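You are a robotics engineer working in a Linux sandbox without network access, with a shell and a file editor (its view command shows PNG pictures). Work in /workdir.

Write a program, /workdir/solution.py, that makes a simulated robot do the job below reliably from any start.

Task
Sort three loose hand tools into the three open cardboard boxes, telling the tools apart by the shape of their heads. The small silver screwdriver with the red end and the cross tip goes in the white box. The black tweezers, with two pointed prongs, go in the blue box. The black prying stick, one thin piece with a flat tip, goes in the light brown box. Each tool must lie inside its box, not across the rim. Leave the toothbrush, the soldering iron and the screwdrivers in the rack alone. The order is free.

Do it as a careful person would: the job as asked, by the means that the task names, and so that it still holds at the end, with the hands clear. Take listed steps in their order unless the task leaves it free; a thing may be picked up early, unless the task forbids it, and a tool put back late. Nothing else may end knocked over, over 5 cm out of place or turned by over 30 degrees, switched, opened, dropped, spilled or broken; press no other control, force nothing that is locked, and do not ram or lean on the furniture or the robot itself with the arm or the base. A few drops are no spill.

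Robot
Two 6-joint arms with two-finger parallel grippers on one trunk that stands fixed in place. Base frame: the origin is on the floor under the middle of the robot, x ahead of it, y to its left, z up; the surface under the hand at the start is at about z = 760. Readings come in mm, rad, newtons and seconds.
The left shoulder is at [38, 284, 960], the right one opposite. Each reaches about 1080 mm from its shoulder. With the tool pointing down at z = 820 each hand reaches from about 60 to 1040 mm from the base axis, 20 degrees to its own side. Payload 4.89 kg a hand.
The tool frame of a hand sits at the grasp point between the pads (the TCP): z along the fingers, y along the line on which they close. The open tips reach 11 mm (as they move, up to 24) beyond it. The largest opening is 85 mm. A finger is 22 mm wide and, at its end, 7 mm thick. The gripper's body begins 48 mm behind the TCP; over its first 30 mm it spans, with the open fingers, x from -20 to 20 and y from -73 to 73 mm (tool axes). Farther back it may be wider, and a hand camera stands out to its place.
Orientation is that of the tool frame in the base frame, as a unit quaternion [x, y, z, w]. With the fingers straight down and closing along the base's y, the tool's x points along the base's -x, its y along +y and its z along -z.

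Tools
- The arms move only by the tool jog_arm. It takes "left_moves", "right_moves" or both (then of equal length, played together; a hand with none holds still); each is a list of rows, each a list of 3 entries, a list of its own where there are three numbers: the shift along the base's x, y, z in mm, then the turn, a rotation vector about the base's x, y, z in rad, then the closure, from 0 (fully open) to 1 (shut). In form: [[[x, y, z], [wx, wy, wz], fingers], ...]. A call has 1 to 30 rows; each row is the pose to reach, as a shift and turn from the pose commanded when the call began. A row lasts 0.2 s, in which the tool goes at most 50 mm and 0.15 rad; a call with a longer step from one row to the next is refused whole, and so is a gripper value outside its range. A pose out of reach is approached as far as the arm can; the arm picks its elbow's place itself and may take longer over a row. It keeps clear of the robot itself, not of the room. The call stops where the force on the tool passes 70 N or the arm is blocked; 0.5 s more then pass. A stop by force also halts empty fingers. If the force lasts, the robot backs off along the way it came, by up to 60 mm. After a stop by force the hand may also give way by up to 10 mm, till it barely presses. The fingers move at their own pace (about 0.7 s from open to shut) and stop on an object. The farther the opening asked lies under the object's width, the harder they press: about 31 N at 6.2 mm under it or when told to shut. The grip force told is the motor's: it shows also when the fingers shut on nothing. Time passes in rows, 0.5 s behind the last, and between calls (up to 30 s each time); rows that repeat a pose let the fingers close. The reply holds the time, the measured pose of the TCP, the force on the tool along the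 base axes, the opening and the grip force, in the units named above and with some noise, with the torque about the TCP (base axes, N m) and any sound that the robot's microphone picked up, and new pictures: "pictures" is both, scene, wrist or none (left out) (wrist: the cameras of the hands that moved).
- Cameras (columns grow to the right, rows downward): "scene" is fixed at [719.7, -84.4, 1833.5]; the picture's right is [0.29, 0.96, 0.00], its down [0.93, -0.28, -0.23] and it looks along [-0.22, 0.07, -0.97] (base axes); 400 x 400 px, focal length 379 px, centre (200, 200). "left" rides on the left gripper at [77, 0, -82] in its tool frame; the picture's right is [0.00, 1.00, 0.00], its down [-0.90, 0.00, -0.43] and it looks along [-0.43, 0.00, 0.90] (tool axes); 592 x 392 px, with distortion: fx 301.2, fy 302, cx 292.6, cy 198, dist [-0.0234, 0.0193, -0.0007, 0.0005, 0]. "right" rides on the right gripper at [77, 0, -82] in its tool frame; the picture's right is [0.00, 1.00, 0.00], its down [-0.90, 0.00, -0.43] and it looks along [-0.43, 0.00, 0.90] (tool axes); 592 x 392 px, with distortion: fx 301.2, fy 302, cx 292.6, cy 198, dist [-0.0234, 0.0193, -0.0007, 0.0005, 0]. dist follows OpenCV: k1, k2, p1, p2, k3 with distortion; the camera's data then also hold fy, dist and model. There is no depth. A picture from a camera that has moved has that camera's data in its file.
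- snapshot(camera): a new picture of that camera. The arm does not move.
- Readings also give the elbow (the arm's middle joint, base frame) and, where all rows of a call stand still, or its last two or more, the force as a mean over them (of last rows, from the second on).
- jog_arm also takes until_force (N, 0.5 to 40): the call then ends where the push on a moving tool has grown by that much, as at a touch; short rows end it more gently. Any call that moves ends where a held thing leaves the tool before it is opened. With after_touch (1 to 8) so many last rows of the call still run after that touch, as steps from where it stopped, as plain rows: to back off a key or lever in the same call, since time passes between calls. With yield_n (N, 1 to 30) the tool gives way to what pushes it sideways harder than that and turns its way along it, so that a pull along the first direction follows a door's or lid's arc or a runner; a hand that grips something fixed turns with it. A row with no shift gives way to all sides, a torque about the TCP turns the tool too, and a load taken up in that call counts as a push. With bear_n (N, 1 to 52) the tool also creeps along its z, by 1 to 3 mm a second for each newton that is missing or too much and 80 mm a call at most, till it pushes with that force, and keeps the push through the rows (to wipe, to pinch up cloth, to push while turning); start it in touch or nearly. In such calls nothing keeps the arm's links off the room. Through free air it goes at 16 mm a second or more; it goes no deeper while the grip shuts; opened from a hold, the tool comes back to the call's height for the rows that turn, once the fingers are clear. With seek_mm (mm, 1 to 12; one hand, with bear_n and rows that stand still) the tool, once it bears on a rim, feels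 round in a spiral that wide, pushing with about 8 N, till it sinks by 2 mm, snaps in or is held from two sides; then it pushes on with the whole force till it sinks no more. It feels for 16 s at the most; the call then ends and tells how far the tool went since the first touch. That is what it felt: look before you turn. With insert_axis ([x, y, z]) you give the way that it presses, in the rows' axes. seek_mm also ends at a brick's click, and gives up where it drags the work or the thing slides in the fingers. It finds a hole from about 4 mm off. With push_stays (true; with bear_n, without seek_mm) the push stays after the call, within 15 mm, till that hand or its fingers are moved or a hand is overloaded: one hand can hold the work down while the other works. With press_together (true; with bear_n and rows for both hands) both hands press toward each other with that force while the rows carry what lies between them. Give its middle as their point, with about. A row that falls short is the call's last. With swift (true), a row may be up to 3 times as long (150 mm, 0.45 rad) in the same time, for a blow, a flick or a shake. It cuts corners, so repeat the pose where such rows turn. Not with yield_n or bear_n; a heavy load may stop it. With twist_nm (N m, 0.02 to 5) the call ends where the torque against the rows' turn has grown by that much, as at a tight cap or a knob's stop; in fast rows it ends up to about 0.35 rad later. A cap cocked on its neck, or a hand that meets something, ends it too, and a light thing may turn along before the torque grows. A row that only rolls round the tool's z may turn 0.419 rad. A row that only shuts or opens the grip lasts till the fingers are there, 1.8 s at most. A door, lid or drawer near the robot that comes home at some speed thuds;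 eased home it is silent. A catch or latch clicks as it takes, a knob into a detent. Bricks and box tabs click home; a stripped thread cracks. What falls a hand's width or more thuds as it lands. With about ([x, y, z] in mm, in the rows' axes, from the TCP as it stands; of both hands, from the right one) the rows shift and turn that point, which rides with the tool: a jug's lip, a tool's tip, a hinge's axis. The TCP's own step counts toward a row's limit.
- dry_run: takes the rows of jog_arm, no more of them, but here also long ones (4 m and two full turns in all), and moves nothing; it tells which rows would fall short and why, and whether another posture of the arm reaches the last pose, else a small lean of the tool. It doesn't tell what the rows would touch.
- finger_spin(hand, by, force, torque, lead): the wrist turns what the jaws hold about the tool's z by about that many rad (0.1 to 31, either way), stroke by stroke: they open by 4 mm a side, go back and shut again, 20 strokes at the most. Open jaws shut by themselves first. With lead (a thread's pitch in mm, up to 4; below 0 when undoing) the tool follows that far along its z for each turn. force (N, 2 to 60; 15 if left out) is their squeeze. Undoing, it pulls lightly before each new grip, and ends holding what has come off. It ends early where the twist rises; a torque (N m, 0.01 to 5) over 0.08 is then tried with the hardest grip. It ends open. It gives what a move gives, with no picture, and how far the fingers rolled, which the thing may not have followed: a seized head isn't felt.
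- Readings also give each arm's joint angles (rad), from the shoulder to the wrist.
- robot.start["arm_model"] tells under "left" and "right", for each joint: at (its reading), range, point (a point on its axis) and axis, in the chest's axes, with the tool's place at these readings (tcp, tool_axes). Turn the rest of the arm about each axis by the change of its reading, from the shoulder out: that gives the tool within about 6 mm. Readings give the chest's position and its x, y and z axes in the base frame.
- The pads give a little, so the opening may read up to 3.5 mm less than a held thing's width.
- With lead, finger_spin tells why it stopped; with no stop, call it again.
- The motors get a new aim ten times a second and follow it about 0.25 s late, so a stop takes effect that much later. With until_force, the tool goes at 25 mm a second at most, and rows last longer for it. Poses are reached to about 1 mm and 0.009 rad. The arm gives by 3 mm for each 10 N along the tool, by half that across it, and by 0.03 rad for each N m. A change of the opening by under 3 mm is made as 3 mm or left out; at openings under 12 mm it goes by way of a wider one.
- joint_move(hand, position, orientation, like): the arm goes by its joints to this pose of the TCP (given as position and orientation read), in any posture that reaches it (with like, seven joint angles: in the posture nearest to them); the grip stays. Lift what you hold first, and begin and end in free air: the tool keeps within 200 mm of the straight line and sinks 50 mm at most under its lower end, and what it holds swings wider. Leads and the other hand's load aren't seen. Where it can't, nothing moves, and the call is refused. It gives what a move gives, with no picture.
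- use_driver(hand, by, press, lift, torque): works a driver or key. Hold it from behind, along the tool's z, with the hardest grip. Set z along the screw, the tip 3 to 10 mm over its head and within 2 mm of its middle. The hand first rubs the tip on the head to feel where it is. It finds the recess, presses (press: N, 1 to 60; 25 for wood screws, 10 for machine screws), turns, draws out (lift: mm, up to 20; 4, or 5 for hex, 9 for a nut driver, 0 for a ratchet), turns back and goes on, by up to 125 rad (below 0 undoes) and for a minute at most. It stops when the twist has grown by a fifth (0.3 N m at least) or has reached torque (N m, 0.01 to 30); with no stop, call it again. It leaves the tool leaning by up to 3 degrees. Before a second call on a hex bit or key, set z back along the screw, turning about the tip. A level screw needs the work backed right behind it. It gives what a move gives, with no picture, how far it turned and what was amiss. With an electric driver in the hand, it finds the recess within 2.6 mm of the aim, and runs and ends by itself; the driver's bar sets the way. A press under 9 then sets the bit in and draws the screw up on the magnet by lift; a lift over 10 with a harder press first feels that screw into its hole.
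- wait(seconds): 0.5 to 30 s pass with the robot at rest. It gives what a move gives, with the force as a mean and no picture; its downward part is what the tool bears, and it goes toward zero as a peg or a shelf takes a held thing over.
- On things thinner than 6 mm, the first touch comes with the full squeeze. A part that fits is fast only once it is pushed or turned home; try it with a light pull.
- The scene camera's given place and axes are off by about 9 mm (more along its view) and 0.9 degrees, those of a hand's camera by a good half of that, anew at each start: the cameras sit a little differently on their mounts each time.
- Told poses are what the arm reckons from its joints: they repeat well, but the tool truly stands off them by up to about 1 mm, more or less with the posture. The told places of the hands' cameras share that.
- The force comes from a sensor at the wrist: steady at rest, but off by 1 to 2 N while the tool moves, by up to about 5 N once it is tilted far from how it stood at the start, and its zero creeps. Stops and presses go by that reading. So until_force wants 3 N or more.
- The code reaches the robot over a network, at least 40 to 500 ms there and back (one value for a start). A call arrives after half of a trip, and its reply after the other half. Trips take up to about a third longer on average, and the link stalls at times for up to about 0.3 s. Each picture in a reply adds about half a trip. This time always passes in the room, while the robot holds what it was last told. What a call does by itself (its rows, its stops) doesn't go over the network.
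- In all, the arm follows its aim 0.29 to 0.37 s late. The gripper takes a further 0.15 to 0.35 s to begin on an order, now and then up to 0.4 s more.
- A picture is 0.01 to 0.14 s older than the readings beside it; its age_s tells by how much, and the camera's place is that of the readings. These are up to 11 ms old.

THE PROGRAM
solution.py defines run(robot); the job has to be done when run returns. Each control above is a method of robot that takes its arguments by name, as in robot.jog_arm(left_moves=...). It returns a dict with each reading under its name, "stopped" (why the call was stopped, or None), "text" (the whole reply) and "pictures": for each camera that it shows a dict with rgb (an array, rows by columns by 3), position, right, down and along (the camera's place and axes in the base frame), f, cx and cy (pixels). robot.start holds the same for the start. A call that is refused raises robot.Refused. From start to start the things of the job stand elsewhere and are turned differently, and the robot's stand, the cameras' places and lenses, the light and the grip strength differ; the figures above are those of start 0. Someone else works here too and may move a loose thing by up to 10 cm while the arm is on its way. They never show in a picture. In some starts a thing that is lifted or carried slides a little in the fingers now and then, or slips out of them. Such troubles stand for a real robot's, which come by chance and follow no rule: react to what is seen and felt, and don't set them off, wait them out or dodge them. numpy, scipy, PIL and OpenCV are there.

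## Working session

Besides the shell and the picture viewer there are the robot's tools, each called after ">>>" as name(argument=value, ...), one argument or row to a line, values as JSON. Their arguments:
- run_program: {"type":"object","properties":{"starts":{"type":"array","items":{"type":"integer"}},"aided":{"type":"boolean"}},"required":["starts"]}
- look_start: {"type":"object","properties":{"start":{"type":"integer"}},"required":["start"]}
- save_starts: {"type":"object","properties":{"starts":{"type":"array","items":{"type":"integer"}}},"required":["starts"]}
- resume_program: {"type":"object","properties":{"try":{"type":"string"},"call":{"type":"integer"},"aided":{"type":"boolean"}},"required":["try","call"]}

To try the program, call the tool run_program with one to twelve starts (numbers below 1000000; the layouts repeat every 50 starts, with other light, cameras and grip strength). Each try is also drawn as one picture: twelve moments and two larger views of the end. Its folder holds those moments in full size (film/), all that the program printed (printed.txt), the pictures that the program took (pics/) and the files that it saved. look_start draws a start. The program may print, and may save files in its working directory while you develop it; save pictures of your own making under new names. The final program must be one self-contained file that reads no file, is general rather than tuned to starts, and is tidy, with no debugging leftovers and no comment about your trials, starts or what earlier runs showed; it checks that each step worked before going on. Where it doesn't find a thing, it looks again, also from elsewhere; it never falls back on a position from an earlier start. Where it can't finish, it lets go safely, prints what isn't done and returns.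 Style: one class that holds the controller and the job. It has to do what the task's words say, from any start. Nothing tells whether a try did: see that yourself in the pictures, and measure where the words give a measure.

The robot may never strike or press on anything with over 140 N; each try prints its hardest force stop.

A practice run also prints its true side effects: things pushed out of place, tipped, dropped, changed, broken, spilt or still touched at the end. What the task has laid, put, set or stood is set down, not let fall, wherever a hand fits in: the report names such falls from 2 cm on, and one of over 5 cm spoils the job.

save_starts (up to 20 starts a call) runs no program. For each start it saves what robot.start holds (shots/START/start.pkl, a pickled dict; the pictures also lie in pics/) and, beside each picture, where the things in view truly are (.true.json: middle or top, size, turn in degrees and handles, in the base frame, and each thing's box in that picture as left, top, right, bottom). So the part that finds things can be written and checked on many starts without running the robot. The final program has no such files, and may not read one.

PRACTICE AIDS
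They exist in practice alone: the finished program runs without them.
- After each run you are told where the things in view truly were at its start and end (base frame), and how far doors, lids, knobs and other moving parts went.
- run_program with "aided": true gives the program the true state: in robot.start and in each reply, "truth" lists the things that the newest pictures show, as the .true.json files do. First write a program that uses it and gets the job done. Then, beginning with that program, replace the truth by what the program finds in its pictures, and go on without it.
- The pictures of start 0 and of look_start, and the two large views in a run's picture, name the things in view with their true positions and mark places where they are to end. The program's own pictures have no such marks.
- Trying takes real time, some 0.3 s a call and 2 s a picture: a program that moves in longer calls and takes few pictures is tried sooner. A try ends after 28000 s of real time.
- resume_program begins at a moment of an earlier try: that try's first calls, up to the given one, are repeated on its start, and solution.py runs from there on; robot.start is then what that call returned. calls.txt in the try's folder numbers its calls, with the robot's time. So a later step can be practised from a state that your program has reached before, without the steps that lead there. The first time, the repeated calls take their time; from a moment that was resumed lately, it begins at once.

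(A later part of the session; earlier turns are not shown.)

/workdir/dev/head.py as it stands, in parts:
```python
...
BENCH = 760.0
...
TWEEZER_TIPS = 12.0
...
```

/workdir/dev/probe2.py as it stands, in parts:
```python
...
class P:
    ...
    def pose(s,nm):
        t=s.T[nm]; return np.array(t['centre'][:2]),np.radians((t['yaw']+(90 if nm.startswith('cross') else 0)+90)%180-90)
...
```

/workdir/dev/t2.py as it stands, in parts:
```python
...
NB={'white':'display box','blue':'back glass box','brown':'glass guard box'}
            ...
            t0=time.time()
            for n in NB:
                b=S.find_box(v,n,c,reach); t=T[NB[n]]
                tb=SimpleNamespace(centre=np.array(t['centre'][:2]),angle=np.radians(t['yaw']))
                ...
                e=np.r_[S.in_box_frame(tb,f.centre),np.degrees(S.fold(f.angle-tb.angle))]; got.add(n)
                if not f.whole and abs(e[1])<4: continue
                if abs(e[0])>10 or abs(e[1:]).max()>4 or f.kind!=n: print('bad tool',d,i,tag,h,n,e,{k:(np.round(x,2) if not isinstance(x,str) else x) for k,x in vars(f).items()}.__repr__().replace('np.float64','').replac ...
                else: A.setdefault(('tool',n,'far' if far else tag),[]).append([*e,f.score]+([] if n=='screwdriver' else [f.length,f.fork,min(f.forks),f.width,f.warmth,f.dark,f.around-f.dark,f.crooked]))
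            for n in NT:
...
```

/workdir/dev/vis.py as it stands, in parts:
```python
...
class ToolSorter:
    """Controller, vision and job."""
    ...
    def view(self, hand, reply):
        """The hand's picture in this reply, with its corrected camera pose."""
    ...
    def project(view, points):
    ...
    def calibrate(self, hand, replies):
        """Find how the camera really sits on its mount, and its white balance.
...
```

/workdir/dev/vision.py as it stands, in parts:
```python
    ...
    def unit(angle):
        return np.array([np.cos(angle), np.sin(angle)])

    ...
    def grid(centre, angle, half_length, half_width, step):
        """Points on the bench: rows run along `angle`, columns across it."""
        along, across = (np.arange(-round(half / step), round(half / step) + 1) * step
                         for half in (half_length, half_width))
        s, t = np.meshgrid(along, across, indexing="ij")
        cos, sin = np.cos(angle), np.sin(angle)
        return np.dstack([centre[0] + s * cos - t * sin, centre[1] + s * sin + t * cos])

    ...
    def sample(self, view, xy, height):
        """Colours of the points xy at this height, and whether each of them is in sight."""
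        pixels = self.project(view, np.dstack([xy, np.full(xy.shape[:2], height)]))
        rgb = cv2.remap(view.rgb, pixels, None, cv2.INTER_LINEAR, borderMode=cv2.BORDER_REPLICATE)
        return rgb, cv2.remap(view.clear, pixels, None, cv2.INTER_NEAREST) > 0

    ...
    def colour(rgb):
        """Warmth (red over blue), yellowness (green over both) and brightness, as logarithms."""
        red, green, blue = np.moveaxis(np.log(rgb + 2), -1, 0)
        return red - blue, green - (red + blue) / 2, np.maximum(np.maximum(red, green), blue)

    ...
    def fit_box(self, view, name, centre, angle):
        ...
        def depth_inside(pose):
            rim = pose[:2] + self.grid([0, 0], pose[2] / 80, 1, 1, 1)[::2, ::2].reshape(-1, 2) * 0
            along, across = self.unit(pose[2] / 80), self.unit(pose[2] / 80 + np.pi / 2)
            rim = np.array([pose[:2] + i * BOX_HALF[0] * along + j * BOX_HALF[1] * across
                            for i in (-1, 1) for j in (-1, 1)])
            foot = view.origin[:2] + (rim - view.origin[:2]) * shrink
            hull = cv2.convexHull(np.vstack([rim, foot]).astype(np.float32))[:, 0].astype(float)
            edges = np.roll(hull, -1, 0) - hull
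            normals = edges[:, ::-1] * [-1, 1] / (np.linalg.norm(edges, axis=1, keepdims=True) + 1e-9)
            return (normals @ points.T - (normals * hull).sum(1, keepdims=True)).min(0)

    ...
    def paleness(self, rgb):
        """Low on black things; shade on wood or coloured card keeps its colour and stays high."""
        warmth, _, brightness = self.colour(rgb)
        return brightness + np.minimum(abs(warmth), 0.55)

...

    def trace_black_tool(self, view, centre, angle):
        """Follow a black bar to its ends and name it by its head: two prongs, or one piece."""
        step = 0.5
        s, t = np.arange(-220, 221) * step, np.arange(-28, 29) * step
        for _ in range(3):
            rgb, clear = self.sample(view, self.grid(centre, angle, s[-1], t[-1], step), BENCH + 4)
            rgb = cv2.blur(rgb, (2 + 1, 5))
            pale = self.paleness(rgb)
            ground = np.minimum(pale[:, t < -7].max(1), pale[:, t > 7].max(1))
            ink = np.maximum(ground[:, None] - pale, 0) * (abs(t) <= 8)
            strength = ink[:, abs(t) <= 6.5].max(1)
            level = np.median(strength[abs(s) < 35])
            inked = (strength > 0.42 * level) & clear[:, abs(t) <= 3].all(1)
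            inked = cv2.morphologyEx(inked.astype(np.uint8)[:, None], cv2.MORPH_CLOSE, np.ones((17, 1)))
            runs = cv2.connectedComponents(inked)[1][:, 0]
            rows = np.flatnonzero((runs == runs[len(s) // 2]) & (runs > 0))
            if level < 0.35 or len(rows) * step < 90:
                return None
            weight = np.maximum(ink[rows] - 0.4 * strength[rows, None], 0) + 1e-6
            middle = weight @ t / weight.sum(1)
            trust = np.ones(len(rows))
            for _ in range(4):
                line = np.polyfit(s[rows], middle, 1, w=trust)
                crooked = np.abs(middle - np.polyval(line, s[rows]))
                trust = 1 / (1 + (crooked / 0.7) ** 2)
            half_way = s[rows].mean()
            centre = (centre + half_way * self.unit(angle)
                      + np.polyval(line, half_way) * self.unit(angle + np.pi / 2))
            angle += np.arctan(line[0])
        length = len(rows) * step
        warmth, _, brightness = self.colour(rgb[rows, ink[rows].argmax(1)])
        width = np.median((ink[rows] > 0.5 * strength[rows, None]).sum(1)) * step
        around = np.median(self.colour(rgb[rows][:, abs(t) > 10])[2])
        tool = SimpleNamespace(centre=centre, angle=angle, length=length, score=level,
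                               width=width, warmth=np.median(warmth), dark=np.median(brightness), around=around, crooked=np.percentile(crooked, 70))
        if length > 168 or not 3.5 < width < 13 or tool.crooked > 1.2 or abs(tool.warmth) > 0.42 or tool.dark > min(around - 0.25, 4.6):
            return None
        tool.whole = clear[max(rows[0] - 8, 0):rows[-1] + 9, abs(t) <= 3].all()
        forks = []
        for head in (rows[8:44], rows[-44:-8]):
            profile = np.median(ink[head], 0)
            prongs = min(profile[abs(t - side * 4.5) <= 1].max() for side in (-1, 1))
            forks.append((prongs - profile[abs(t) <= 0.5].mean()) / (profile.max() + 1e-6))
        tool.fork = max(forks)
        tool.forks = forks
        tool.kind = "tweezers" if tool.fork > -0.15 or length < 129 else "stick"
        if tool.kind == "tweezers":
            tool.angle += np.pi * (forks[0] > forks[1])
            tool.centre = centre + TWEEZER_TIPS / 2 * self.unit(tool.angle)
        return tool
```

```bash
cd /workdir; python3 - <<'E'
s=open('dev/t2.py').read()
s=s.replace("{k:(np.round(x,2) if not isinstance(x,str) else x) for k,x in vars(f).items()}.__repr__().replace('np.float64','').replace('np.float32',''))","' '.join(f'{k}={x if isinstance(x,(str,np.bool_,bool)) else np.round(np.float64(x),2)}' for k,x in vars(f).items()))")
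open('dev/t2.py','w').write(s)
E
time python3 dev/t2.py runs/004_start* 2>&1 | sed 's/runs.004_//' | cut -c1-260
```

```text
bad tool start1 0 start left stick [262.18 -70.38  72.93] centre=[644.13 -38.42] angle=3.09 length=161.0 score=1.43 width=4.0 warmth=-0.08 dark=4.05 around=5.02 crooked=0.26 whole=False fork=-0.65 forks=[-0.65 -0.67] kind=stick
bad tool start1 1 cal0 left tweezers [  40.82 -150.16   20.83] centre=[831.82 403.3 ] angle=4.71 length=127.0 score=0.71 width=4.0 warmth=0.08 dark=3.54 around=4.45 crooked=0.2 whole=True fork=-0.97 forks=[-0.97 -0.98] kind=tweezers
bad tool start1 1 cal0 right screwdriver [ 58.01 -73.73 -18.73] centre=[ 615.99 -318.27] angle=2.81 length=165.5 score=0.56 width=4.5 warmth=0.41 dark=4.31 around=4.9 crooked=0.35 whole=True fork=-0.9 forks=[-0.9  -0.93] kind=stick
bad box start1 3 cal2 left white [-226.61  234.41  -72.41] 0.46 0.96 0.86 0.1
bad tool start1 4 hover right screwdriver [ 31.72 -69.14 -18.  ] centre=[ 642.28 -322.86] angle=2.83 length=151.5 score=0.9 width=9.5 warmth=0.38 dark=4.15 around=5.2 crooked=0.97 whole=False fork=-0.42 forks=[-0.42 -0.51] kind=stick
bad tool start1 4 hover right screwdriver [-3.35  1.91 -0.41] centre=[ 677.35 -393.91] angle=-0.01 length=107.5 score=0.92 width=9.5 warmth=0.22 dark=4.57 around=5.19 crooked=0.54 whole=True fork=-0.32 forks=[-0.83 -0.32] kind=tweezers
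bad tool start1 4 hover right screwdriver [  11.45 -162.27  -18.27] centre=[ 662.55 -229.73] angle=2.82 length=161.5 score=0.45 width=4.0 warmth=0.11 dark=4.57 around=5.08 crooked=0.12 whole=False fork=-0.5 forks=[-0.5  -0.86] kind=stick
bad tool start1 5 near right screwdriver [ 30.06 -67.16 -18.31] centre=[ 643.94 -324.84] angle=2.82 length=134.0 score=0.76 width=6.0 warmth=0.41 dark=3.95 around=4.87 crooked=0.31 whole=False fork=-0.79 forks=[-0.84 -0.79] kind=stick
bad tool start1 5 near right screwdriver [-4.61  3.27 -1.88] centre=[ 678.61 -395.27] angle=6.25 length=110.5 score=0.84 width=8.5 warmth=0.21 dark=4.24 around=5.09 crooked=0.65 whole=True fork=-0.55 forks=[-0.55 -0.77] kind=tweezers
miss box start1 11 over right white 0.61
bad tool start1 15 check right screwdriver [  34.26 -131.12   17.73] centre=[ 647.65 -135.08] angle=-0.04 length=155.0 score=1.97 width=6.5 warmth=-0.08 dark=3.5 around=5.01 crooked=0.22 whole=False fork=-0.25 forks=[-0.25 -0.49] kind=stick
bad tool start1 15 check right screwdriver [ 88.55   7.6  -88.23] centre=[ 549.19 -246.86] angle=4.39 length=98.5 score=0.71 width=7.0 warmth=0.08 dark=4.51 around=5.19 crooked=0.26 whole=True fork=-0.4 forks=[-0.4  -0.75] kind=tweezers
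bad tool start1 16 park right screwdriver [ 23.6  256.14 -44.04] centre=[ 525.22 -502.62] angle=2.02 length=113.5 score=0.74 width=4.5 warmth=0.25 dark=3.82 around=4.61 crooked=0.57 whole=True fork=-0.96 forks=[-0.97 -0.96] kind=tweezers
bad tool start1 17 hover left tweezers [  26.22 -154.66   20.64] centre=[830.79 388.05] angle=4.71 length=97.5 score=1.02 width=4.0 warmth=0.03 dark=3.23 around=4.37 crooked=0.08 whole=False fork=-0.96 forks=[-0.96 -0.96] kind=tweezers
miss box start1 30 over left blue 0.55
miss box start1 42 over left brown 0.56
bad tool start1 47 final left screwdriver [-4.41  4.08  0.5 ] kind=screwdriver angle=2.8 score=0.51 centre=[ 637.75 -275.34] whole=True
bad tool start10 0 start left tweezers [-114.67 -309.34    0.73] centre=[645.95 -52.29] angle=3.14 length=107.5 score=1.34 width=4.5 warmth=-0.02 dark=3.96 around=4.78 crooked=0.19 whole=False fork=-0.57 forks=[-0.57 -0.66] kind=tweezers
bad tool start10 0 start left screwdriver [  76.28 -276.25  -89.21] centre=[ 597.72 -115.75] angle=4.73 length=113.5 score=1.28 width=4.0 warmth=-0.04 dark=4.04 around=4.85 crooked=0.39 whole=True fork=-0.35 forks=[-0.35 -0.74] kind=tweezers
bad tool start10 1 cal0 left tweezers [ 64.67 149.7  -89.1 ] centre=[833.28 403.55] angle=4.71 length=125.0 score=0.54 width=4.5 warmth=0.06 dark=3.44 around=4.14 crooked=0.33 whole=False fork=-0.74 forks=[-0.74 -0.96] kind=tweezers
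bad tool start10 1 cal0 right screwdriver [ -4.48 -87.33   0.58] centre=[ 678.48 -304.67] angle=0.01 length=156.0 score=0.59 width=5.5 warmth=0.38 dark=4.28 around=4.95 crooked=0.47 whole=True fork=-0.88 forks=[-0.88 -0.88] kind=stick
bad tool start10 2 cal1 right screwdriver [-3.78  3.5  -0.97] centre=[ 677.78 -395.5 ] angle=6.27 length=105.5 score=0.82 width=9.0 warmth=0.06 dark=4.44 around=4.82 crooked=0.68 whole=True fork=-0.39 forks=[-0.39 -0.82] kind=tweezers
bad box start10 3 cal2 left white [ 187.56 -275.67  -89.46] 0.47 1.0 1.0 0.04
bad tool start10 4 hover right screwdriver [-3.6   4.36 -1.23] centre=[ 677.6  -396.36] angle=6.26 length=106.5 score=0.93 width=9.0 warmth=0.26 dark=4.17 around=4.87 crooked=0.83 whole=True fork=-0.25 forks=[-0.25 -0.78] kind=tweezers
bad tool start10 5 near right screwdriver [-5.21  4.78 -1.67] centre=[ 679.21 -396.78] angle=6.25 length=110.0 score=0.95 width=8.5 warmth=0.26 dark=4.06 around=4.89 crooked=1.16 whole=True fork=-0.62 forks=[-0.62 -0.73] kind=tweezers
bad box start10 9 lift right white [ 1.12 -5.96  0.44] 0.53 0.99 0.98 0.0
bad tool start10 14 check right screwdriver [ 89.94   9.69 -88.21] centre=[ 599.78 -256.55] angle=4.71 length=99.0 score=0.5 width=5.5 warmth=0.06 dark=4.53 around=4.89 crooked=0.21 whole=True fork=-0.69 forks=[-0.69 -0.96] kind=tweezers
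bad tool start10 15 park right screwdriver [  23.97 -101.75    2.22] centre=[ 669.6  -147.47] angle=0.0 length=150.5 score=1.76 width=7.0 warmth=-0.02 dark=3.49 around=4.71 crooked=0.26 whole=False fork=-0.38 forks=[-0.38 -0.38] kind=stick
bad tool start10 15 park right screwdriver [151.93 274.07 -60.39] centre=[ 528.6 -518.6] angle=5.19 length=114.5 score=0.68 width=5.0 warmth=0.2 dark=3.55 around=4.3 crooked=1.08 whole=True fork=-0.84 forks=[-0.84 -0.85] kind=tweezers
bad tool start10 17 near left tweezers [ 135.44 -148.41  -38.03] centre=[830.57 396.1 ] angle=4.71 length=107.5 score=1.24 width=4.5 warmth=0.02 dark=2.89 around=4.11 crooked=0.09 whole=False fork=-0.81 forks=[-0.81 -0.95] kind=tweezers
miss box start10 25 over left blue 0.59
miss box start10 36 over left brown 0.58
bad tool start10 41 final left tweezers [ 94.08  -0.35 -89.49] centre=[ 596.92 -100.65] angle=1.58 length=107.5 score=1.23 width=4.0 warmth=-0.03 dark=4.02 around=4.77 crooked=0.22 whole=True fork=-0.69 forks=[-0.91 -0.69] kind=tweezers
bad tool start10 41 final left stick [-344.22  159.88    4.02] centre=[832.5  426.23] angle=1.57 length=106.5 score=0.54 width=4.0 warmth=0.03 dark=3.52 around=4.27 crooked=0.17 whole=False fork=-0.95 forks=[-0.98 -0.95] kind=tweezers
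bad tool start11 0 start right screwdriver [-7.19  2.33 -1.51] centre=[ 681.19 -344.33] angle=6.26 length=110.5 score=0.7 width=7.0 warmth=0.2 dark=4.54 around=5.0 crooked=1.07 whole=True fork=-0.76 forks=[-0.76 -0.87] kind=tweezers
bad tool start11 1 cal0 right screwdriver [ -47.26 -214.25    3.54] centre=[ 721.26 -127.75] angle=3.2 length=94.5 score=0.61 width=10.5 warmth=0.1 dark=4.45 around=4.88 crooked=0.28 whole=True fork=-0.15 forks=[-0.15 -0.35] kind=tweezers
bad tool start11 2 cal1 left tweezers [  78.01 -177.07  -42.27] centre=[830.39 451.45] angle=4.71 length=126.5 score=0.71 width=4.0 warmth=0.14 dark=3.1 around=4.08 crooked=0.21 whole=True fork=-0.86 forks=[-0.86 -0.97] kind=tweezers
bad box start11 2 cal1 right blue [ 0.35 -4.   -0.89] 0.48 0.97 0.93 0.0
bad tool start11 2 cal1 right screwdriver [ -44.45 -243.84   -0.34] centre=[718.45 -98.16] angle=3.14 length=123.0 score=1.23 width=4.0 warmth=-0.03 dark=3.0 around=4.06 crooked=0.42 whole=False fork=-0.89 forks=[-0.89 -0.89] kind=tweezers
bad tool start11 2 cal1 right screwdriver [-49.3  -30.51   3.9 ] centre=[ 723.3  -311.49] angle=3.21 length=95.5 score=0.75 width=10.0 warmth=0.33 dark=4.07 around=4.87 crooked=0.52 whole=True fork=-0.19 forks=[-0.19 -0.26] kind=tweezers
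bad tool start11 2 cal1 right screwdriver [-7.78  1.59 -0.89] centre=[ 681.78 -343.59] angle=6.27 length=110.5 score=0.81 width=9.0 warmth=0.12 dark=4.44 around=4.9 crooked=0.83 whole=True fork=-0.27 forks=[-0.27 -0.71] kind=tweezers
bad box start11 3 cal2 left brown [-42.61  45.95 -89.85] 0.62 0.82 0.94 0.05
bad tool start11 3 cal2 right screwdriver [ -46.89 -214.58    3.67] centre=[ 720.89 -127.42] angle=3.21 length=97.5 score=0.71 width=9.0 warmth=0.08 dark=4.39 around=4.94 crooked=0.3 whole=True fork=-0.37 forks=[-0.37 -0.5 ] kind=tweezers
bad tool start11 4 hover right screwdriver [-4.5   2.35 -1.39] centre=[ 678.5  -344.35] angle=6.26 length=106.0 score=0.85 width=8.5 warmth=0.29 dark=4.19 around=4.93 crooked=1.06 whole=True fork=-0.25 forks=[-0.25 -0.8 ] kind=tweezers
bad tool start11 5 near right screwdriver [-6.25  2.75 -1.85] centre=[ 680.25 -344.75] angle=6.25 length=110.5 score=0.78 width=7.5 warmth=0.24 dark=4.04 around=4.75 crooked=0.77 whole=True fork=-0.68 forks=[-0.68 -0.74] kind=tweezers
bad tool start11 5 near right screwdriver [   0.29 -101.25  -86.13] centre=[ 673.71 -240.75] angle=1.64 length=128.0 score=0.67 width=5.0 warmth=0.28 dark=4.21 around=4.9 crooked=0.22 whole=False fork=-0.63 forks=[-0.83 -0.63] kind=tweezers
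miss box start11 10 over right white 0.64
bad tool start11 14 check right screwdriver [-2.53 -0.86  7.  ] kind=screwdriver angle=1.64 score=0.56 centre=[ 721.73 -222.57] whole=True
bad tool start11 14 check right screwdriver [ 90.39  15.59 -83.73] centre=[ 710.16 -128.91] angle=3.2 length=99.0 score=0.85 width=5.5 warmth=0.07 dark=4.25 around=4.98 crooked=0.19 whole=True fork=-0.96 forks=[-0.96 -0.97] kind=tweezers
bad box start11 16 hover left white [ 314.83 -272.66   11.48] 0.41 0.76 0.76 0.05
miss box start11 23 over left blue 0.55
bad tool start11 27 check left tweezers [-22.18  74.44   3.76] centre=[ 713.18 -126.44] angle=3.21 length=105.5 score=0.69 width=7.0 warmth=0.11 dark=4.09 around=4.48 crooked=0.25 whole=True fork=-0.5 forks=[-0.5  -0.58] kind=tweezers
bad tool start11 27 check left tweezers [ 92.4    3.5  -89.95] centre=[598.6 -55.5] angle=4.71 length=105.5 score=0.69 width=7.0 warmth=0.02 dark=4.41 around=4.7 crooked=0.83 whole=True fork=-0.15 forks=[-0.15 -0.18] kind=tweezers
miss box start11 40 over left brown 0.54
bad tool start11 45 final left screwdriver [-7.32 -0.22  7.5 ] kind=screwdriver angle=1.65 score=0.43 centre=[ 720.83 -227.32] whole=True
bad tool start4 0 start left screwdriver [   3.92 -161.54    5.57] centre=[ 570.08 -180.46] angle=0.1 length=129.5 score=0.43 width=9.5 warmth=0.14 dark=4.53 around=4.93 crooked=0.31 whole=False fork=-0.35 forks=[-0.36 -0.35] kind=stick
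bad tool start4 0 start right tweezers [-107.7  -271.86  -66.26] centre=[455.03  68.45] angle=1.57 length=162.5 score=0.5 width=6.0 warmth=0.38 dark=4.45 around=4.87 crooked=0.96 whole=False fork=-0.47 forks=[-0.67 -0.47] kind=stick
bad tool start4 0 start right screwdriver [124.15 -78.44 -84.79] centre=[ 449.85 -263.56] angle=4.8 length=125.5 score=0.43 width=5.0 warmth=0.08 dark=4.52 around=4.84 crooked=0.38 whole=True fork=-0.69 forks=[-0.69 -0.99] kind=tweezers
bad tool start4 1 cal0 right screwdriver [ 44.42 -56.38   5.41] centre=[ 529.58 -285.62] angle=0.09 length=152.0 score=0.56 width=6.0 warmth=0.4 dark=4.2 around=4.95 crooked=0.47 whole=True fork=-0.78 forks=[-0.91 -0.78] kind=stick
bad tool start4 2 cal1 right screwdriver [-5.74  3.13 -1.74] centre=[ 579.74 -345.13] angle=-0.03 length=108.5 score=0.89 width=9.5 warmth=0.25 dark=4.27 around=4.83 crooked=1.03 whole=True fork=-0.39 forks=[-0.84 -0.39] kind=tweezers
bad tool start4 3 cal2 right screwdriver [ -58.05 -243.05    0.05] centre=[632.05 -98.95] angle=3.14 length=107.5 score=1.76 width=5.0 warmth=0.01 dark=3.48 around=4.79 crooked=0.24 whole=False fork=-0.47 forks=[-0.47 -0.64] kind=tweezers
bad tool start4 3 cal2 right screwdriver [  12.38 -157.57    5.27] centre=[ 561.62 -184.43] angle=3.23 length=120.5 score=0.77 width=6.5 warmth=0.08 dark=4.19 around=4.93 crooked=0.15 whole=False fork=-0.64 forks=[-0.64 -0.78] kind=tweezers
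bad tool start4 4 hover right screwdriver [-3.56  3.39 -1.31] centre=[ 577.56 -345.39] angle=6.26 length=105.5 score=0.93 width=9.0 warmth=0.17 dark=4.41 around=4.9 crooked=0.96 whole=True fork=-0.28 forks=[-0.28 -0.78] kind=tweezers
bad tool start4 4 hover right screwdriver [  23.97 -156.52    5.67] centre=[ 550.03 -185.48] angle=0.1 length=159.5 score=0.47 width=6.0 warmth=0.09 dark=4.15 around=4.67 crooked=0.18 whole=False fork=-0.46 forks=[-0.68 -0.46] kind=stick
bad tool start4 5 near right screwdriver [-5.07  4.19 -2.13] centre=[ 579.07 -346.19] angle=6.25 length=109.5 score=0.84 width=8.0 warmth=0.22 dark=4.13 around=4.82 crooked=1.02 whole=True fork=-0.61 forks=[-0.61 -0.69] kind=tweezers
bad box start4 9 lift right white [-0.85  4.67  0.52] 0.5 0.99 1.0 0.01
miss box start4 10 over right white 0.62
bad tool start4 14 check right screwdriver [ -38.53 -129.52   -3.62] centre=[565.4  -99.11] angle=0.01 length=123.5 score=1.79 width=5.5 warmth=0.0 dark=3.38 around=4.72 crooked=0.18 whole=False fork=-0.36 forks=[-0.49 -0.36] kind=tweezers
bad box start4 21 lift left brown [-47.05  46.11  89.33] 0.42 0.83 0.93 0.0
miss box start4 23 over left blue 0.57
bad tool start4 28 hover left stick [-218.7     8.5   -47.79] centre=[732.84 454.35] angle=4.72 length=127.5 score=0.79 width=4.0 warmth=0.07 dark=3.11 around=4.16 crooked=0.14 whole=True fork=-0.97 forks=[-0.97 -0.97] kind=tweezers
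miss box start4 40 over left brown 0.58
bad tool start4 44 check left stick [  79.55 -120.52   63.83] centre=[454.67 193.45] angle=4.71 length=127.5 score=0.52 width=6.5 warmth=0.32 dark=4.55 around=4.97 crooked=0.94 whole=False fork=-0.73 forks=[-0.73 -0.95] kind=tweezers
bad tool start6 0 start left stick [-154.15  -74.22    3.76] centre=[779.29 385.05] angle=4.71 length=92.5 score=0.74 width=4.0 warmth=0.09 dark=3.14 around=4.07 crooked=0.12 whole=False fork=-0.9 forks=[-0.9  -0.96] kind=tweezers
bad tool start6 0 start left tweezers [ -36.55 -110.48  -65.41] centre=[500.18 144.32] angle=1.56 length=144.5 score=0.55 width=8.5 warmth=0.34 dark=4.42 around=4.87 crooked=1.1 whole=True fork=-0.33 forks=[-0.83 -0.33] kind=stick
bad tool start6 0 start right screwdriver [ 102.66 -146.03  -87.32] centre=[ 521.34 -245.97] angle=4.76 length=96.5 score=0.62 width=5.5 warmth=0.07 dark=4.3 around=4.67 crooked=0.17 whole=True fork=-0.68 forks=[-0.68 -0.84] kind=tweezers
bad tool start6 0 start right screwdriver [  75.87 -291.65   89.62] centre=[ 548.13 -100.35] angle=4.71 length=108.5 score=0.68 width=6.5 warmth=-0.05 dark=4.42 around=4.73 crooked=0.61 whole=True fork=-0.1 forks=[-0.1 -0.9] kind=tweezers
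bad tool start6 1 cal0 left tweezers [ 193.19 -217.18   24.6 ] centre=[663.3  -49.48] angle=-0.01 length=139.5 score=1.24 width=4.0 warmth=-0.03 dark=3.73 around=4.58 crooked=0.14 whole=False fork=-0.77 forks=[-0.89 -0.77] kind=stick
bad box start6 2 cal1 right brown [ 51.93 -58.93 -84.61] 0.47 0.88 0.81 0.21
bad tool start6 2 cal1 right screwdriver [ 103.56 -155.45  -87.48] centre=[ 520.44 -236.55] angle=4.76 length=95.5 score=0.59 width=5.0 warmth=0.07 dark=4.35 around=4.68 crooked=0.21 whole=True fork=-0.92 forks=[-0.92 -0.95] kind=tweezers
bad tool start6 2 cal1 right screwdriver [-4.12  3.21 -0.24] centre=[ 628.12 -395.21] angle=6.28 length=105.5 score=0.89 width=9.0 warmth=0.03 dark=4.3 around=4.7 crooked=0.56 whole=True fork=-0.23 forks=[-0.23 -0.84] kind=tweezers
bad box start6 3 cal2 left blue [-391.05 -412.54  -25.34] 0.64 0.97 0.83 0.09
bad tool start6 3 cal2 right screwdriver [ 102.73 -145.34  -87.35] centre=[ 521.27 -246.66] angle=4.76 length=96.5 score=0.61 width=5.5 warmth=0.06 dark=4.41 around=4.74 crooked=0.2 whole=True fork=-0.79 forks=[-0.79 -0.92] kind=tweezers
bad tool start6 3 cal2 right screwdriver [120.25 -83.35  89.88] centre=[ 503.75 -308.65] angle=4.71 length=116.0 score=0.58 width=7.0 warmth=0.37 dark=4.39 around=4.85 crooked=1.05 whole=True fork=-0.64 forks=[-0.64 -0.85] kind=tweezers
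bad box start6 4 hover right white [-1.53  4.46 -0.47] 0.84 0.98 0.95 0.0
bad tool start6 4 hover right screwdriver [-3.4   2.99 -0.48] centre=[ 627.4  -394.99] angle=6.27 length=106.5 score=0.93 width=9.0 warmth=0.06 dark=4.24 around=4.74 crooked=0.69 whole=True fork=-0.18 forks=[-0.18 -0.8 ] kind=tweezers
bad tool start6 5 near right screwdriver [-5.5   3.72 -1.62] centre=[ 629.5  -395.72] angle=6.25 length=110.5 score=0.94 width=8.5 warmth=0.18 dark=4.08 around=4.78 crooked=0.83 whole=True fork=-0.61 forks=[-0.61 -0.78] kind=tweezers
miss box start6 11 over right white 0.62
bad tool start6 15 check right screwdriver [ 89.66  10.82 -87.29] centre=[ 521.34 -245.82] angle=4.76 length=99.0 score=0.73 width=5.0 warmth=0.06 dark=4.21 around=4.66 crooked=0.1 whole=True fork=-0.86 forks=[-0.86 -0.95] kind=tweezers
bad tool start6 17 hover left tweezers [ -35.37 -106.26  -65.19] centre=[503.03 147.65] angle=1.57 length=138.5 score=0.47 width=6.5 warmth=0.35 dark=4.37 around=4.78 crooked=1.12 whole=True fork=-0.74 forks=[-0.75 -0.74] kind=stick
bad tool start6 18 near left tweezers [-39.55 -96.51 -65.51] centre=[503.37 158.25] angle=4.7 length=106.5 score=0.6 width=6.5 warmth=0.37 dark=4.2 around=4.7 crooked=0.92 whole=False fork=-0.18 forks=[-0.18 -0.9 ] kind=tweezers
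miss box start6 23 over left blue 0.54
bad tool start6 27 check left screwdriver [-12.38 -48.79   2.36] centre=[ 623.38 -186.21] angle=0.04 length=165.0 score=0.67 width=6.0 warmth=0.13 dark=4.31 around=4.87 crooked=0.19 whole=False fork=-0.53 forks=[-0.65 -0.53] kind=stick
bad tool start6 45 hover left stick [  26.88 -179.72   15.63] centre=[778.17 416.3 ] angle=1.56 length=124.5 score=1.08 width=4.5 warmth=0.03 dark=2.88 around=4.08 crooked=0.1 whole=False fork=-0.96 forks=[-0.98 -0.96] kind=tweezers
miss box start6 51 over left brown 0.54
bad tool start9 0 start right screwdriver [  39.2  -117.87    3.3 ] centre=[ 634.8  -224.13] angle=0.06 length=166.5 score=0.95 width=8.0 warmth=0.35 dark=4.05 around=5.12 crooked=0.23 whole=True fork=-0.38 forks=[-0.38 -0.58] kind=stick
bad tool start9 1 cal0 left tweezers [179.29 100.54  79.82] centre=[832.11 440.15] angle=4.71 length=98.5 score=0.74 width=4.0 warmth=0.07 dark=3.4 around=4.3 crooked=0.17 whole=False fork=-0.82 forks=[-0.82 -0.97] kind=tweezers
bad tool start9 2 cal1 left tweezers [181.49 114.42  79.91] centre=[831.87 454.2 ] angle=4.71 length=127.0 score=0.85 width=4.0 warmth=0.04 dark=3.36 around=4.37 crooked=0.14 whole=True fork=-0.91 forks=[-0.91 -0.96] kind=tweezers
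bad tool start9 2 cal1 right screwdriver [-6.55  3.09 -1.02] centre=[ 680.55 -345.09] angle=-0.02 length=107.5 score=0.91 width=9.5 warmth=0.3 dark=4.44 around=5.13 crooked=0.91 whole=True fork=-0.34 forks=[-0.68 -0.34] kind=tweezers
bad box start9 3 cal2 left white [ 117.6  -221.74   87.12] 0.55 1.0 1.0 0.06
bad tool start9 3 cal2 right screwdriver [  27.08 -214.31    2.97] centre=[ 646.92 -127.69] angle=0.05 length=167.5 score=0.82 width=7.5 warmth=0.07 dark=4.52 around=5.19 crooked=0.23 whole=False fork=-0.47 forks=[-0.47 -0.47] kind=stick
bad tool start9 3 cal2 right screwdriver [  40.49 -116.76    3.15] centre=[ 633.51 -225.24] angle=0.05 length=165.0 score=0.96 width=4.5 warmth=0.29 dark=4.19 around=5.22 crooked=0.19 whole=True fork=-0.76 forks=[-0.76 -0.86] kind=stick
bad box start9 4 hover right white [-1.7  -5.12  1.21] 0.58 0.99 0.96 0.0
bad tool start9 4 hover right screwdriver [-5.8   3.1  -1.58] centre=[ 679.8 -345.1] angle=6.26 length=107.5 score=0.97 width=9.0 warmth=0.23 dark=4.23 around=4.99 crooked=0.91 whole=True fork=-0.41 forks=[-0.41 -0.82] kind=tweezers
bad tool start9 5 near right screwdriver [  15.52 -119.2     3.33] centre=[ 658.48 -222.8 ] angle=0.06 length=135.0 score=0.69 width=6.0 warmth=0.41 dark=3.86 around=4.77 crooked=0.34 whole=False fork=-0.54 forks=[-0.54 -0.63] kind=stick
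bad tool start9 5 near right screwdriver [-6.32  3.88 -2.36] centre=[ 680.32 -345.88] angle=6.24 length=110.5 score=0.96 width=8.0 warmth=0.26 dark=4.17 around=5.06 crooked=1.07 whole=True fork=-0.72 forks=[-0.72 -0.76] kind=tweezers
miss box start9 10 over right white 0.6
miss box start9 22 over left blue 0.56
bad tool start9 26 check left screwdriver [-26.03 -48.45   1.86] centre=[ 655.18 -124.1 ] angle=0.05 length=139.5 score=0.64 width=5.5 warmth=0.11 dark=4.46 around=4.97 crooked=0.24 whole=False fork=-0.6 forks=[-0.87 -0.6 ] kind=stick
miss box start9 34 over left brown 0.57
bad tool start9 38 check left tweezers [-27.25  48.28   0.66] centre=[662.6   -0.25] angle=-0.01 length=133.5 score=1.38 width=4.0 warmth=-0.07 dark=3.98 around=4.92 crooked=0.11 whole=False fork=-0.61 forks=[-0.61 -0.69] kind=stick
bad tool start9 38 check left tweezers [-2.34 -4.01 -0.55] centre=[686.59 -52.97] angle=-0.03 length=114.5 score=1.94 width=11.5 warmth=-0.27 dark=3.28 around=4.96 crooked=0.26 whole=False fork=0.32 forks=[-0.46  0.32] kind=tweezers
('box', 'blue', 'check') 16 [-2.28 -2.67 -0.35  0.6   0.95  0.96  0.  ] [2.82 1.44 0.99 1.   1.   1.   0.02]
('box', 'blue', 'far') 42 [-3.18 -3.65 -0.92  0.44  0.98  0.91  0.  ] [3.19 3.36 1.53 1.   1.   1.   0.04]
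('box', 'blue', 'over') 2 [-2.66 -1.57 -0.9   0.48  1.    1.    0.  ] [ 2.02 -1.46  0.57  0.53  1.    1.    0.  ]
('box', 'brown', 'check') 12 [-1.21 -0.96 -0.73  0.7   0.91  0.94  0.  ] [1.65 2.15 0.21 1.   1.   1.   0.01]
('box', 'brown', 'far') 27 [-1.99 -3.19 -0.85  0.58  0.94  0.82  0.  ] [3.33 1.99 0.71 1.   1.   1.   0.03]
('box', 'brown', 'hover') 8 [-3.27 -1.24 -1.16  0.56  0.99  0.96  0.  ] [1.62 1.34 0.62 1.   1.   1.   0.  ]
('box', 'brown', 'over') 1 [-1.1  -0.71  0.77  0.45  0.99  0.95  0.  ] [-1.1  -0.71  0.77  0.45  0.99  0.95  0.  ]
('box', 'white', 'check') 12 [-1.71 -0.87 -0.95  0.66  0.98  0.94  0.  ] [2.57 1.54 0.86 1.   0.99 1.   0.11]
('box', 'white', 'far') 36 [-2.29 -2.37 -0.85  0.76  0.98  0.94  0.  ] [3.4  2.17 0.99 1.   1.   1.   0.06]
('box', 'white', 'hover') 4 [-1.36 -1.5  -0.62  0.83  0.98  0.94  0.  ] [2.03 1.29 0.68 0.93 1.   1.   0.  ]
('box', 'white', 'lift') 1 [-1.78  3.49 -0.38  0.51  0.96  0.8   0.  ] [-1.78  3.49 -0.38  0.51  0.96  0.8   0.  ]
('box', 'white', 'near') 2 [-1.6   3.07 -0.19  0.51  0.99  0.93  0.  ] [-0.66  3.92  0.12  0.51  0.99  1.    0.02]
('box', 'white', 'over') 2 [-1.57 -0.05 -0.02  0.42  0.97  0.94  0.  ] [1.9  0.8  0.   0.64 0.98 1.   0.  ]
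('time', np.False_, '') 66 [0.04 0.09] [0.56 0.22]
('time', np.True_, '') 62 [0.14 0.29] [0.41 0.45]
('tool', 'screwdriver', 'check') 8 [-4.9  -0.88  1.    0.49] [-0.8   3.73  3.    0.52]
('tool', 'screwdriver', 'far') 33 [-5.37 -2.4   0.5   0.41] [0.27 3.79 3.   0.9 ]
('tool', 'screwdriver', 'hover') 6 [-3.4  -1.35  2.    0.9 ] [-0.85  0.54  3.5   0.9 ]
('tool', 'screwdriver', 'near') 6 [-5.07 -1.8   2.    0.87] [-2.67  0.95  3.    0.9 ]
('tool', 'stick', 'check') 6 [  1.4   -0.58  -0.48   1.58 135.5   -0.63  -0.72   5.5   -0.     3.52   1.04   0.06] [  3.17   1.4    0.03   1.66 139.5   -0.56  -0.61   6.     0.     3.91   1.12   0.08]
('tool', 'stick', 'far') 26 [ -1.47  -1.24  -0.7    1.05 131.    -0.7   -0.71   5.5    0.     3.39   0.65   0.07] [  5.21   2.06  -0.02   1.66 138.5   -0.3   -0.43   8.     0.14   4.33   1.24   0.18]
('tool', 'stick', 'hover') 11 [ -1.03  -1.1   -0.68   1.14 134.5   -0.51  -0.64   6.5   -0.     3.48   0.63   0.07] [  3.35   2.     0.16   1.33 139.    -0.18  -0.45   7.5    0.02   3.93   0.89   0.27]
('tool', 'stick', 'near') 10 [ -1.34  -1.23  -0.83   1.02 134.5   -0.43  -0.6    6.5   -0.01   3.48   0.64   0.07] [  2.82   2.08   0.39   1.4  140.    -0.2   -0.42   7.5    0.02   3.94   0.95   0.35]
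('tool', 'tweezers', 'check') 7 [ -6.8   -2.47  -0.65   1.72 108.5    0.37  -0.86   6.5   -0.19   2.89   1.17   0.11] [  0.4    0.03   0.24   2.19 121.5    0.81  -0.49  10.    -0.07   3.51   1.78   0.31]
('tool', 'tweezers', 'far') 28 [ -8.45  -3.37  -1.     1.23 105.5   -0.07  -0.77   8.    -0.31   3.18   0.92   0.1 ] [ -0.29   1.34   0.64   1.83 119.5    0.58  -0.53  11.5    0.38   3.85   1.41   0.34]
('tool', 'tweezers', 'hover') 8 [ -3.99  -2.31  -0.49   1.41 113.     0.03  -0.75   7.5    0.11   2.98   0.92   0.1 ] [  0.21  -0.53   0.46   1.97 119.5    0.46  -0.54   9.5    0.23   3.6    1.19   0.26]
('tool', 'tweezers', 'near') 7 [ -3.94  -1.74  -0.6    1.4  114.5   -0.14  -0.81   7.5    0.09   2.86   0.93   0.15] [  0.28  -0.21   0.07   1.91 125.5    0.61  -0.67  10.     0.25   3.56   1.16   0.36]
real	1m6.772s
user	1m28.691s
sys	0m4.561s
```

```bash
cd /workdir; python3 - <<'E'
s=open('dev/vision.py').read()
i=s.index("    def trace_black_tool")
s=s[:i]+'''    def trace_black_tool(self, view, centre, angle):
        """Follow a black bar to its ends and name it by its head: two prongs, or one piece."""
        step = 0.5
        s, t = np.arange(-220, 221) * step, np.arange(-24, 25) * step
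        for _ in range(3):
            rgb, clear = self.sample(view, self.grid(centre, angle, s[-1], t[-1], step), BENCH + 4)
            rgb = cv2.blur(rgb, (1, 5))
            pale = self.paleness(rgb)
            ground = np.minimum(*(np.median(pale[:, side * t > 7.5], 1) for side in (-1, 1)))
            ink = np.maximum(ground[:, None] - pale, 0) * (abs(t) <= 8)
            strength = ink[:, abs(t) <= 6.5].max(1)
            level = np.median(strength[abs(s) < 35])
            inked = (strength > 0.4 * level) & clear[:, abs(t) <= 3].all(1)
            inked = cv2.morphologyEx(inked.astype(np.uint8)[:, None], cv2.MORPH_CLOSE, np.ones((25, 1)))
            runs = cv2.connectedComponents(inked)[1][:, 0]
            rows = np.flatnonzero((runs == runs[len(s) // 2]) & (runs > 0))
            if level < 0.35 or len(rows) * step < 90:
                return None
            weight = np.maximum(ink[rows] - 0.4 * strength[rows, None], 0) + 1e-6
            middle = weight @ t / weight.sum(1)
            trust = np.ones(len(rows))
            for _ in range(4):
                line = np.polyfit(s[rows], middle, 1, w=trust)
                crooked = np.abs(middle - np.polyval(line, s[rows]))
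                trust = 1 / (1 + (crooked / 0.7) ** 2)
            half_way = s[rows].mean()
            centre = (centre + half_way * self.unit(angle)
                      + np.polyval(line, half_way) * self.unit(angle + np.pi / 2))
            angle += np.arctan(line[0])
        length = len(rows) * step
        warmth, _, brightness = self.colour(rgb[rows])
        core = np.arange(len(rows)), ink[rows].argmax(1)
        width = np.median((ink[rows] > 0.5 * strength[rows, None]).sum(1)) * step
        darker = min(np.median(brightness[:, side * t > 7.5]) for side in (-1, 1)) - np.median(brightness[core])
        tool = SimpleNamespace(centre=centre, angle=angle, length=length, score=level,
                               width=width, warmth=np.median(warmth[core]), dark=np.median(brightness[core]), darker=darker, crooked=np.percentile(crooked, 70))
        if length > 165 or not 4.2 < width < 13 or tool.crooked > 1.0 or abs(tool.warmth) > 0.5 or level < 0.75 or darker < 0.4:
            return None
        tool.whole = clear[max(rows[0] - 8, 0):rows[-1] + 9, abs(t) <= 3].all()
        forks = []
        for head in (rows[4:32], rows[-32:-4]):
            profile = np.median(ink[head], 0)
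            prongs = min(profile[abs(t - side * 4.75) <= 0.5].max() for side in (-1, 1))
            forks.append((prongs - profile[abs(t) <= 0.5].mean()) / (profile.max() + 1e-6))
        tool.fork = max(forks)
        tool.forks = forks
        tool.kind = "tweezers" if tool.fork > -0.15 or length < 129 else "stick"
        if tool.kind == "tweezers":
            tool.angle += np.pi * (forks[0] > forks[1])
            tool.centre = centre + TWEEZER_TIPS / 2 * self.unit(tool.angle)
        return tool

'''
s=s.replace("            rim = pose[:2] + self.grid([0, 0], pose[2] / 80, 1, 1, 1)[::2, ::2].reshape(-1, 2) * 0\n","")
open('dev/vision.py','w').write(s)
s=open('dev/t2.py').read()
s=s.replace("f.around-f.dark","f.darker").replace("            for n in NB:\n","            for n in (NB if BOX else []):\n").replace("A={}\n","A={}; import os; BOX=os.environ.get('BOX')\n")
s=s.replace("if not f.whole and abs(e[1])<4: continue","if not f.whole: continue")
s=s.replace("""' '.join(f'{k}={x if isinstance(x,(str,np.bool_,bool)) else np.round(np.float64(x),2)}' for k,x in vars(f).items()))""","f.kind,np.round(f.centre),np.array([f.score]+([] if f.kind=='screwdriver' else [f.length,f.fork,min(f.forks),f.width,f.warmth,f.dark,f.darker,f.crooked])))").replace("abs(e[1:]).max()>4 or f.kind!=n","abs(e[1])>4.5 or abs(e[2])>8 or f.kind!=n")
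open('dev/t2.py','w').write(s)
E
cat dev/head.py dev/vision.py > dev/vis.py; python3 dev/t2.py runs/004_start* 2>&1 | sed 's/runs.004_//; s/  */ /g' | cut -c1-200 | tail -50
```

```text
bad tool start11 14 check right screwdriver [ 90.55 15.86 -83.64] tweezers [ 710. -129.] [ 0.78 99. -0.97 -0.99 5. 0.08 4.21 0.64 0.22]
('time', np.False_, '') 66 [0. 0.09] [0. 0.2]
('time', np.True_, '') 62 [0. 0.21] [0. 0.45]
('tool', 'screwdriver', 'check') 9 [-4.9 -0.88 1. 0.49] [-0.8 3.73 7. 0.56]
('tool', 'screwdriver', 'far') 35 [-7.32 -2.4 0.5 0.41] [0.27 4.08 7.5 0.9 ]
('tool', 'screwdriver', 'hover') 6 [-3.4 -1.35 2. 0.9 ] [-0.85 0.54 3.5 0.9 ]
('tool', 'screwdriver', 'near') 6 [-5.07 -1.8 2. 0.87] [-2.67 0.95 3. 0.9 ]
('tool', 'stick', 'check') 6 [ 1.15 -0.57 -0.48 1.52 136. -0.87 -0.91 5.5 -0. 3.51 1. 0.06] [ 2.9 1.41 0.04 1.62 140.5 -0.77 -0.84 5.5 0.01 3.9 1.08 0.08]
('tool', 'stick', 'far') 26 [ -1.72 -1.24 -0.71 1.05 132. -0.9 -0.92 5.5 0. 3.4 0.57 0.07] [ 4.96 2.1 -0.01 1.63 138.5 -0.54 -0.73 7.5 0.12 4.33 1.2 0.17]
('tool', 'stick', 'hover') 11 [ -1.03 -1.11 -0.67 1.09 135.5 -0.79 -0.86 6.5 -0. 3.48 0.55 0.07] [ 3.1 1.97 0.14 1.31 139.5 -0.71 -0.73 7.5 0.04 3.92 0.88 0.28]
('tool', 'stick', 'near') 10 [ -1.35 -1.24 -0.8 0.98 134.5 -0.83 -0.89 6. 0. 3.48 0.54 0.06] [ 2.72 2.05 0.37 1.35 140. -0.71 -0.78 7.5 0.02 3.92 0.91 0.36]
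('tool', 'tweezers', 'check') 7 [ -6.8 -2.53 -0.7 1.65 109.5 0.4 -0.93 6. -0.18 2.83 1.1 0.11] [ 0.4 0. 0.22 2.09 122. 0.93 -0.77 8.5 -0.06 3.48 1.68 0.33]
('tool', 'tweezers', 'far') 28 [ -8.62 -3.4 -1.08 1.13 103.5 -0.08 -0.99 7.5 -0.31 3.15 0.83 0.1 ] [ -0.83 1.38 0.67 1.79 118.5 0.81 -0.71 11. 0.37 3.83 1.39 0.38]
('tool', 'tweezers', 'hover') 8 [ -4.74 -2.36 -0.52 1.32 111.5 0.24 -0.95 6.5 0.11 2.93 0.82 0.11] [ -0.04 -0.55 0.4 1.83 119.5 0.69 -0.67 8.5 0.23 3.58 1.13 0.28]
('tool', 'tweezers', 'near') 7 [ -4.19 -1.82 -0.63 1.29 117.5 0.15 -0.94 6.5 0.09 2.85 0.79 0.14] [ 0.28 -0.25 -0.07 1.88 126.5 0.87 -0.74 9. 0.24 3.5 1.09 0.33]
```

```bash
cd /workdir; cat > dev/t3.py <<'E'
import sys,pickle; sys.path.insert(0,'dev')
from vis import *
L=pickle.load(open('runs/004_start9/log.pkl','rb')); S=ToolSorter(SimpleNamespace(start=L[0]))
S.calibrate('right',L[1:4]); r=[x for x in L if x['tag']=='near'][0]; v=S.view('right',r); R=Rotation.from_quat(r['right_orientation'])
out=[]
for X in (11,):
    z,y=np.meshgrid(np.arange(30,-50,-0.2),np.arange(-70,70,0.2),indexing='ij')
    P=v.tcp+R.apply(np.stack([z*0+X,y,z],-1).reshape(-1,3)); px=S.project(v,P).reshape(*z.shape,2)
    im=cv2.remap(v.rgb,px,None,cv2.INTER_CUBIC); im=(255*(im.clip(0,255)/255)**0.45).astype(np.uint8)
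    for k in range(0,700,50): im[::4,k]=(0,255,0)
    for k in range(30,400,50): im[k,::4]=(0,255,0)
    out.append(im)
print(r['right_gripper_width']); cv2.imwrite('view/a.png',np.hstack(out)[...,::-1])
E
python3 dev/t3.py
```

```text
25.6
```

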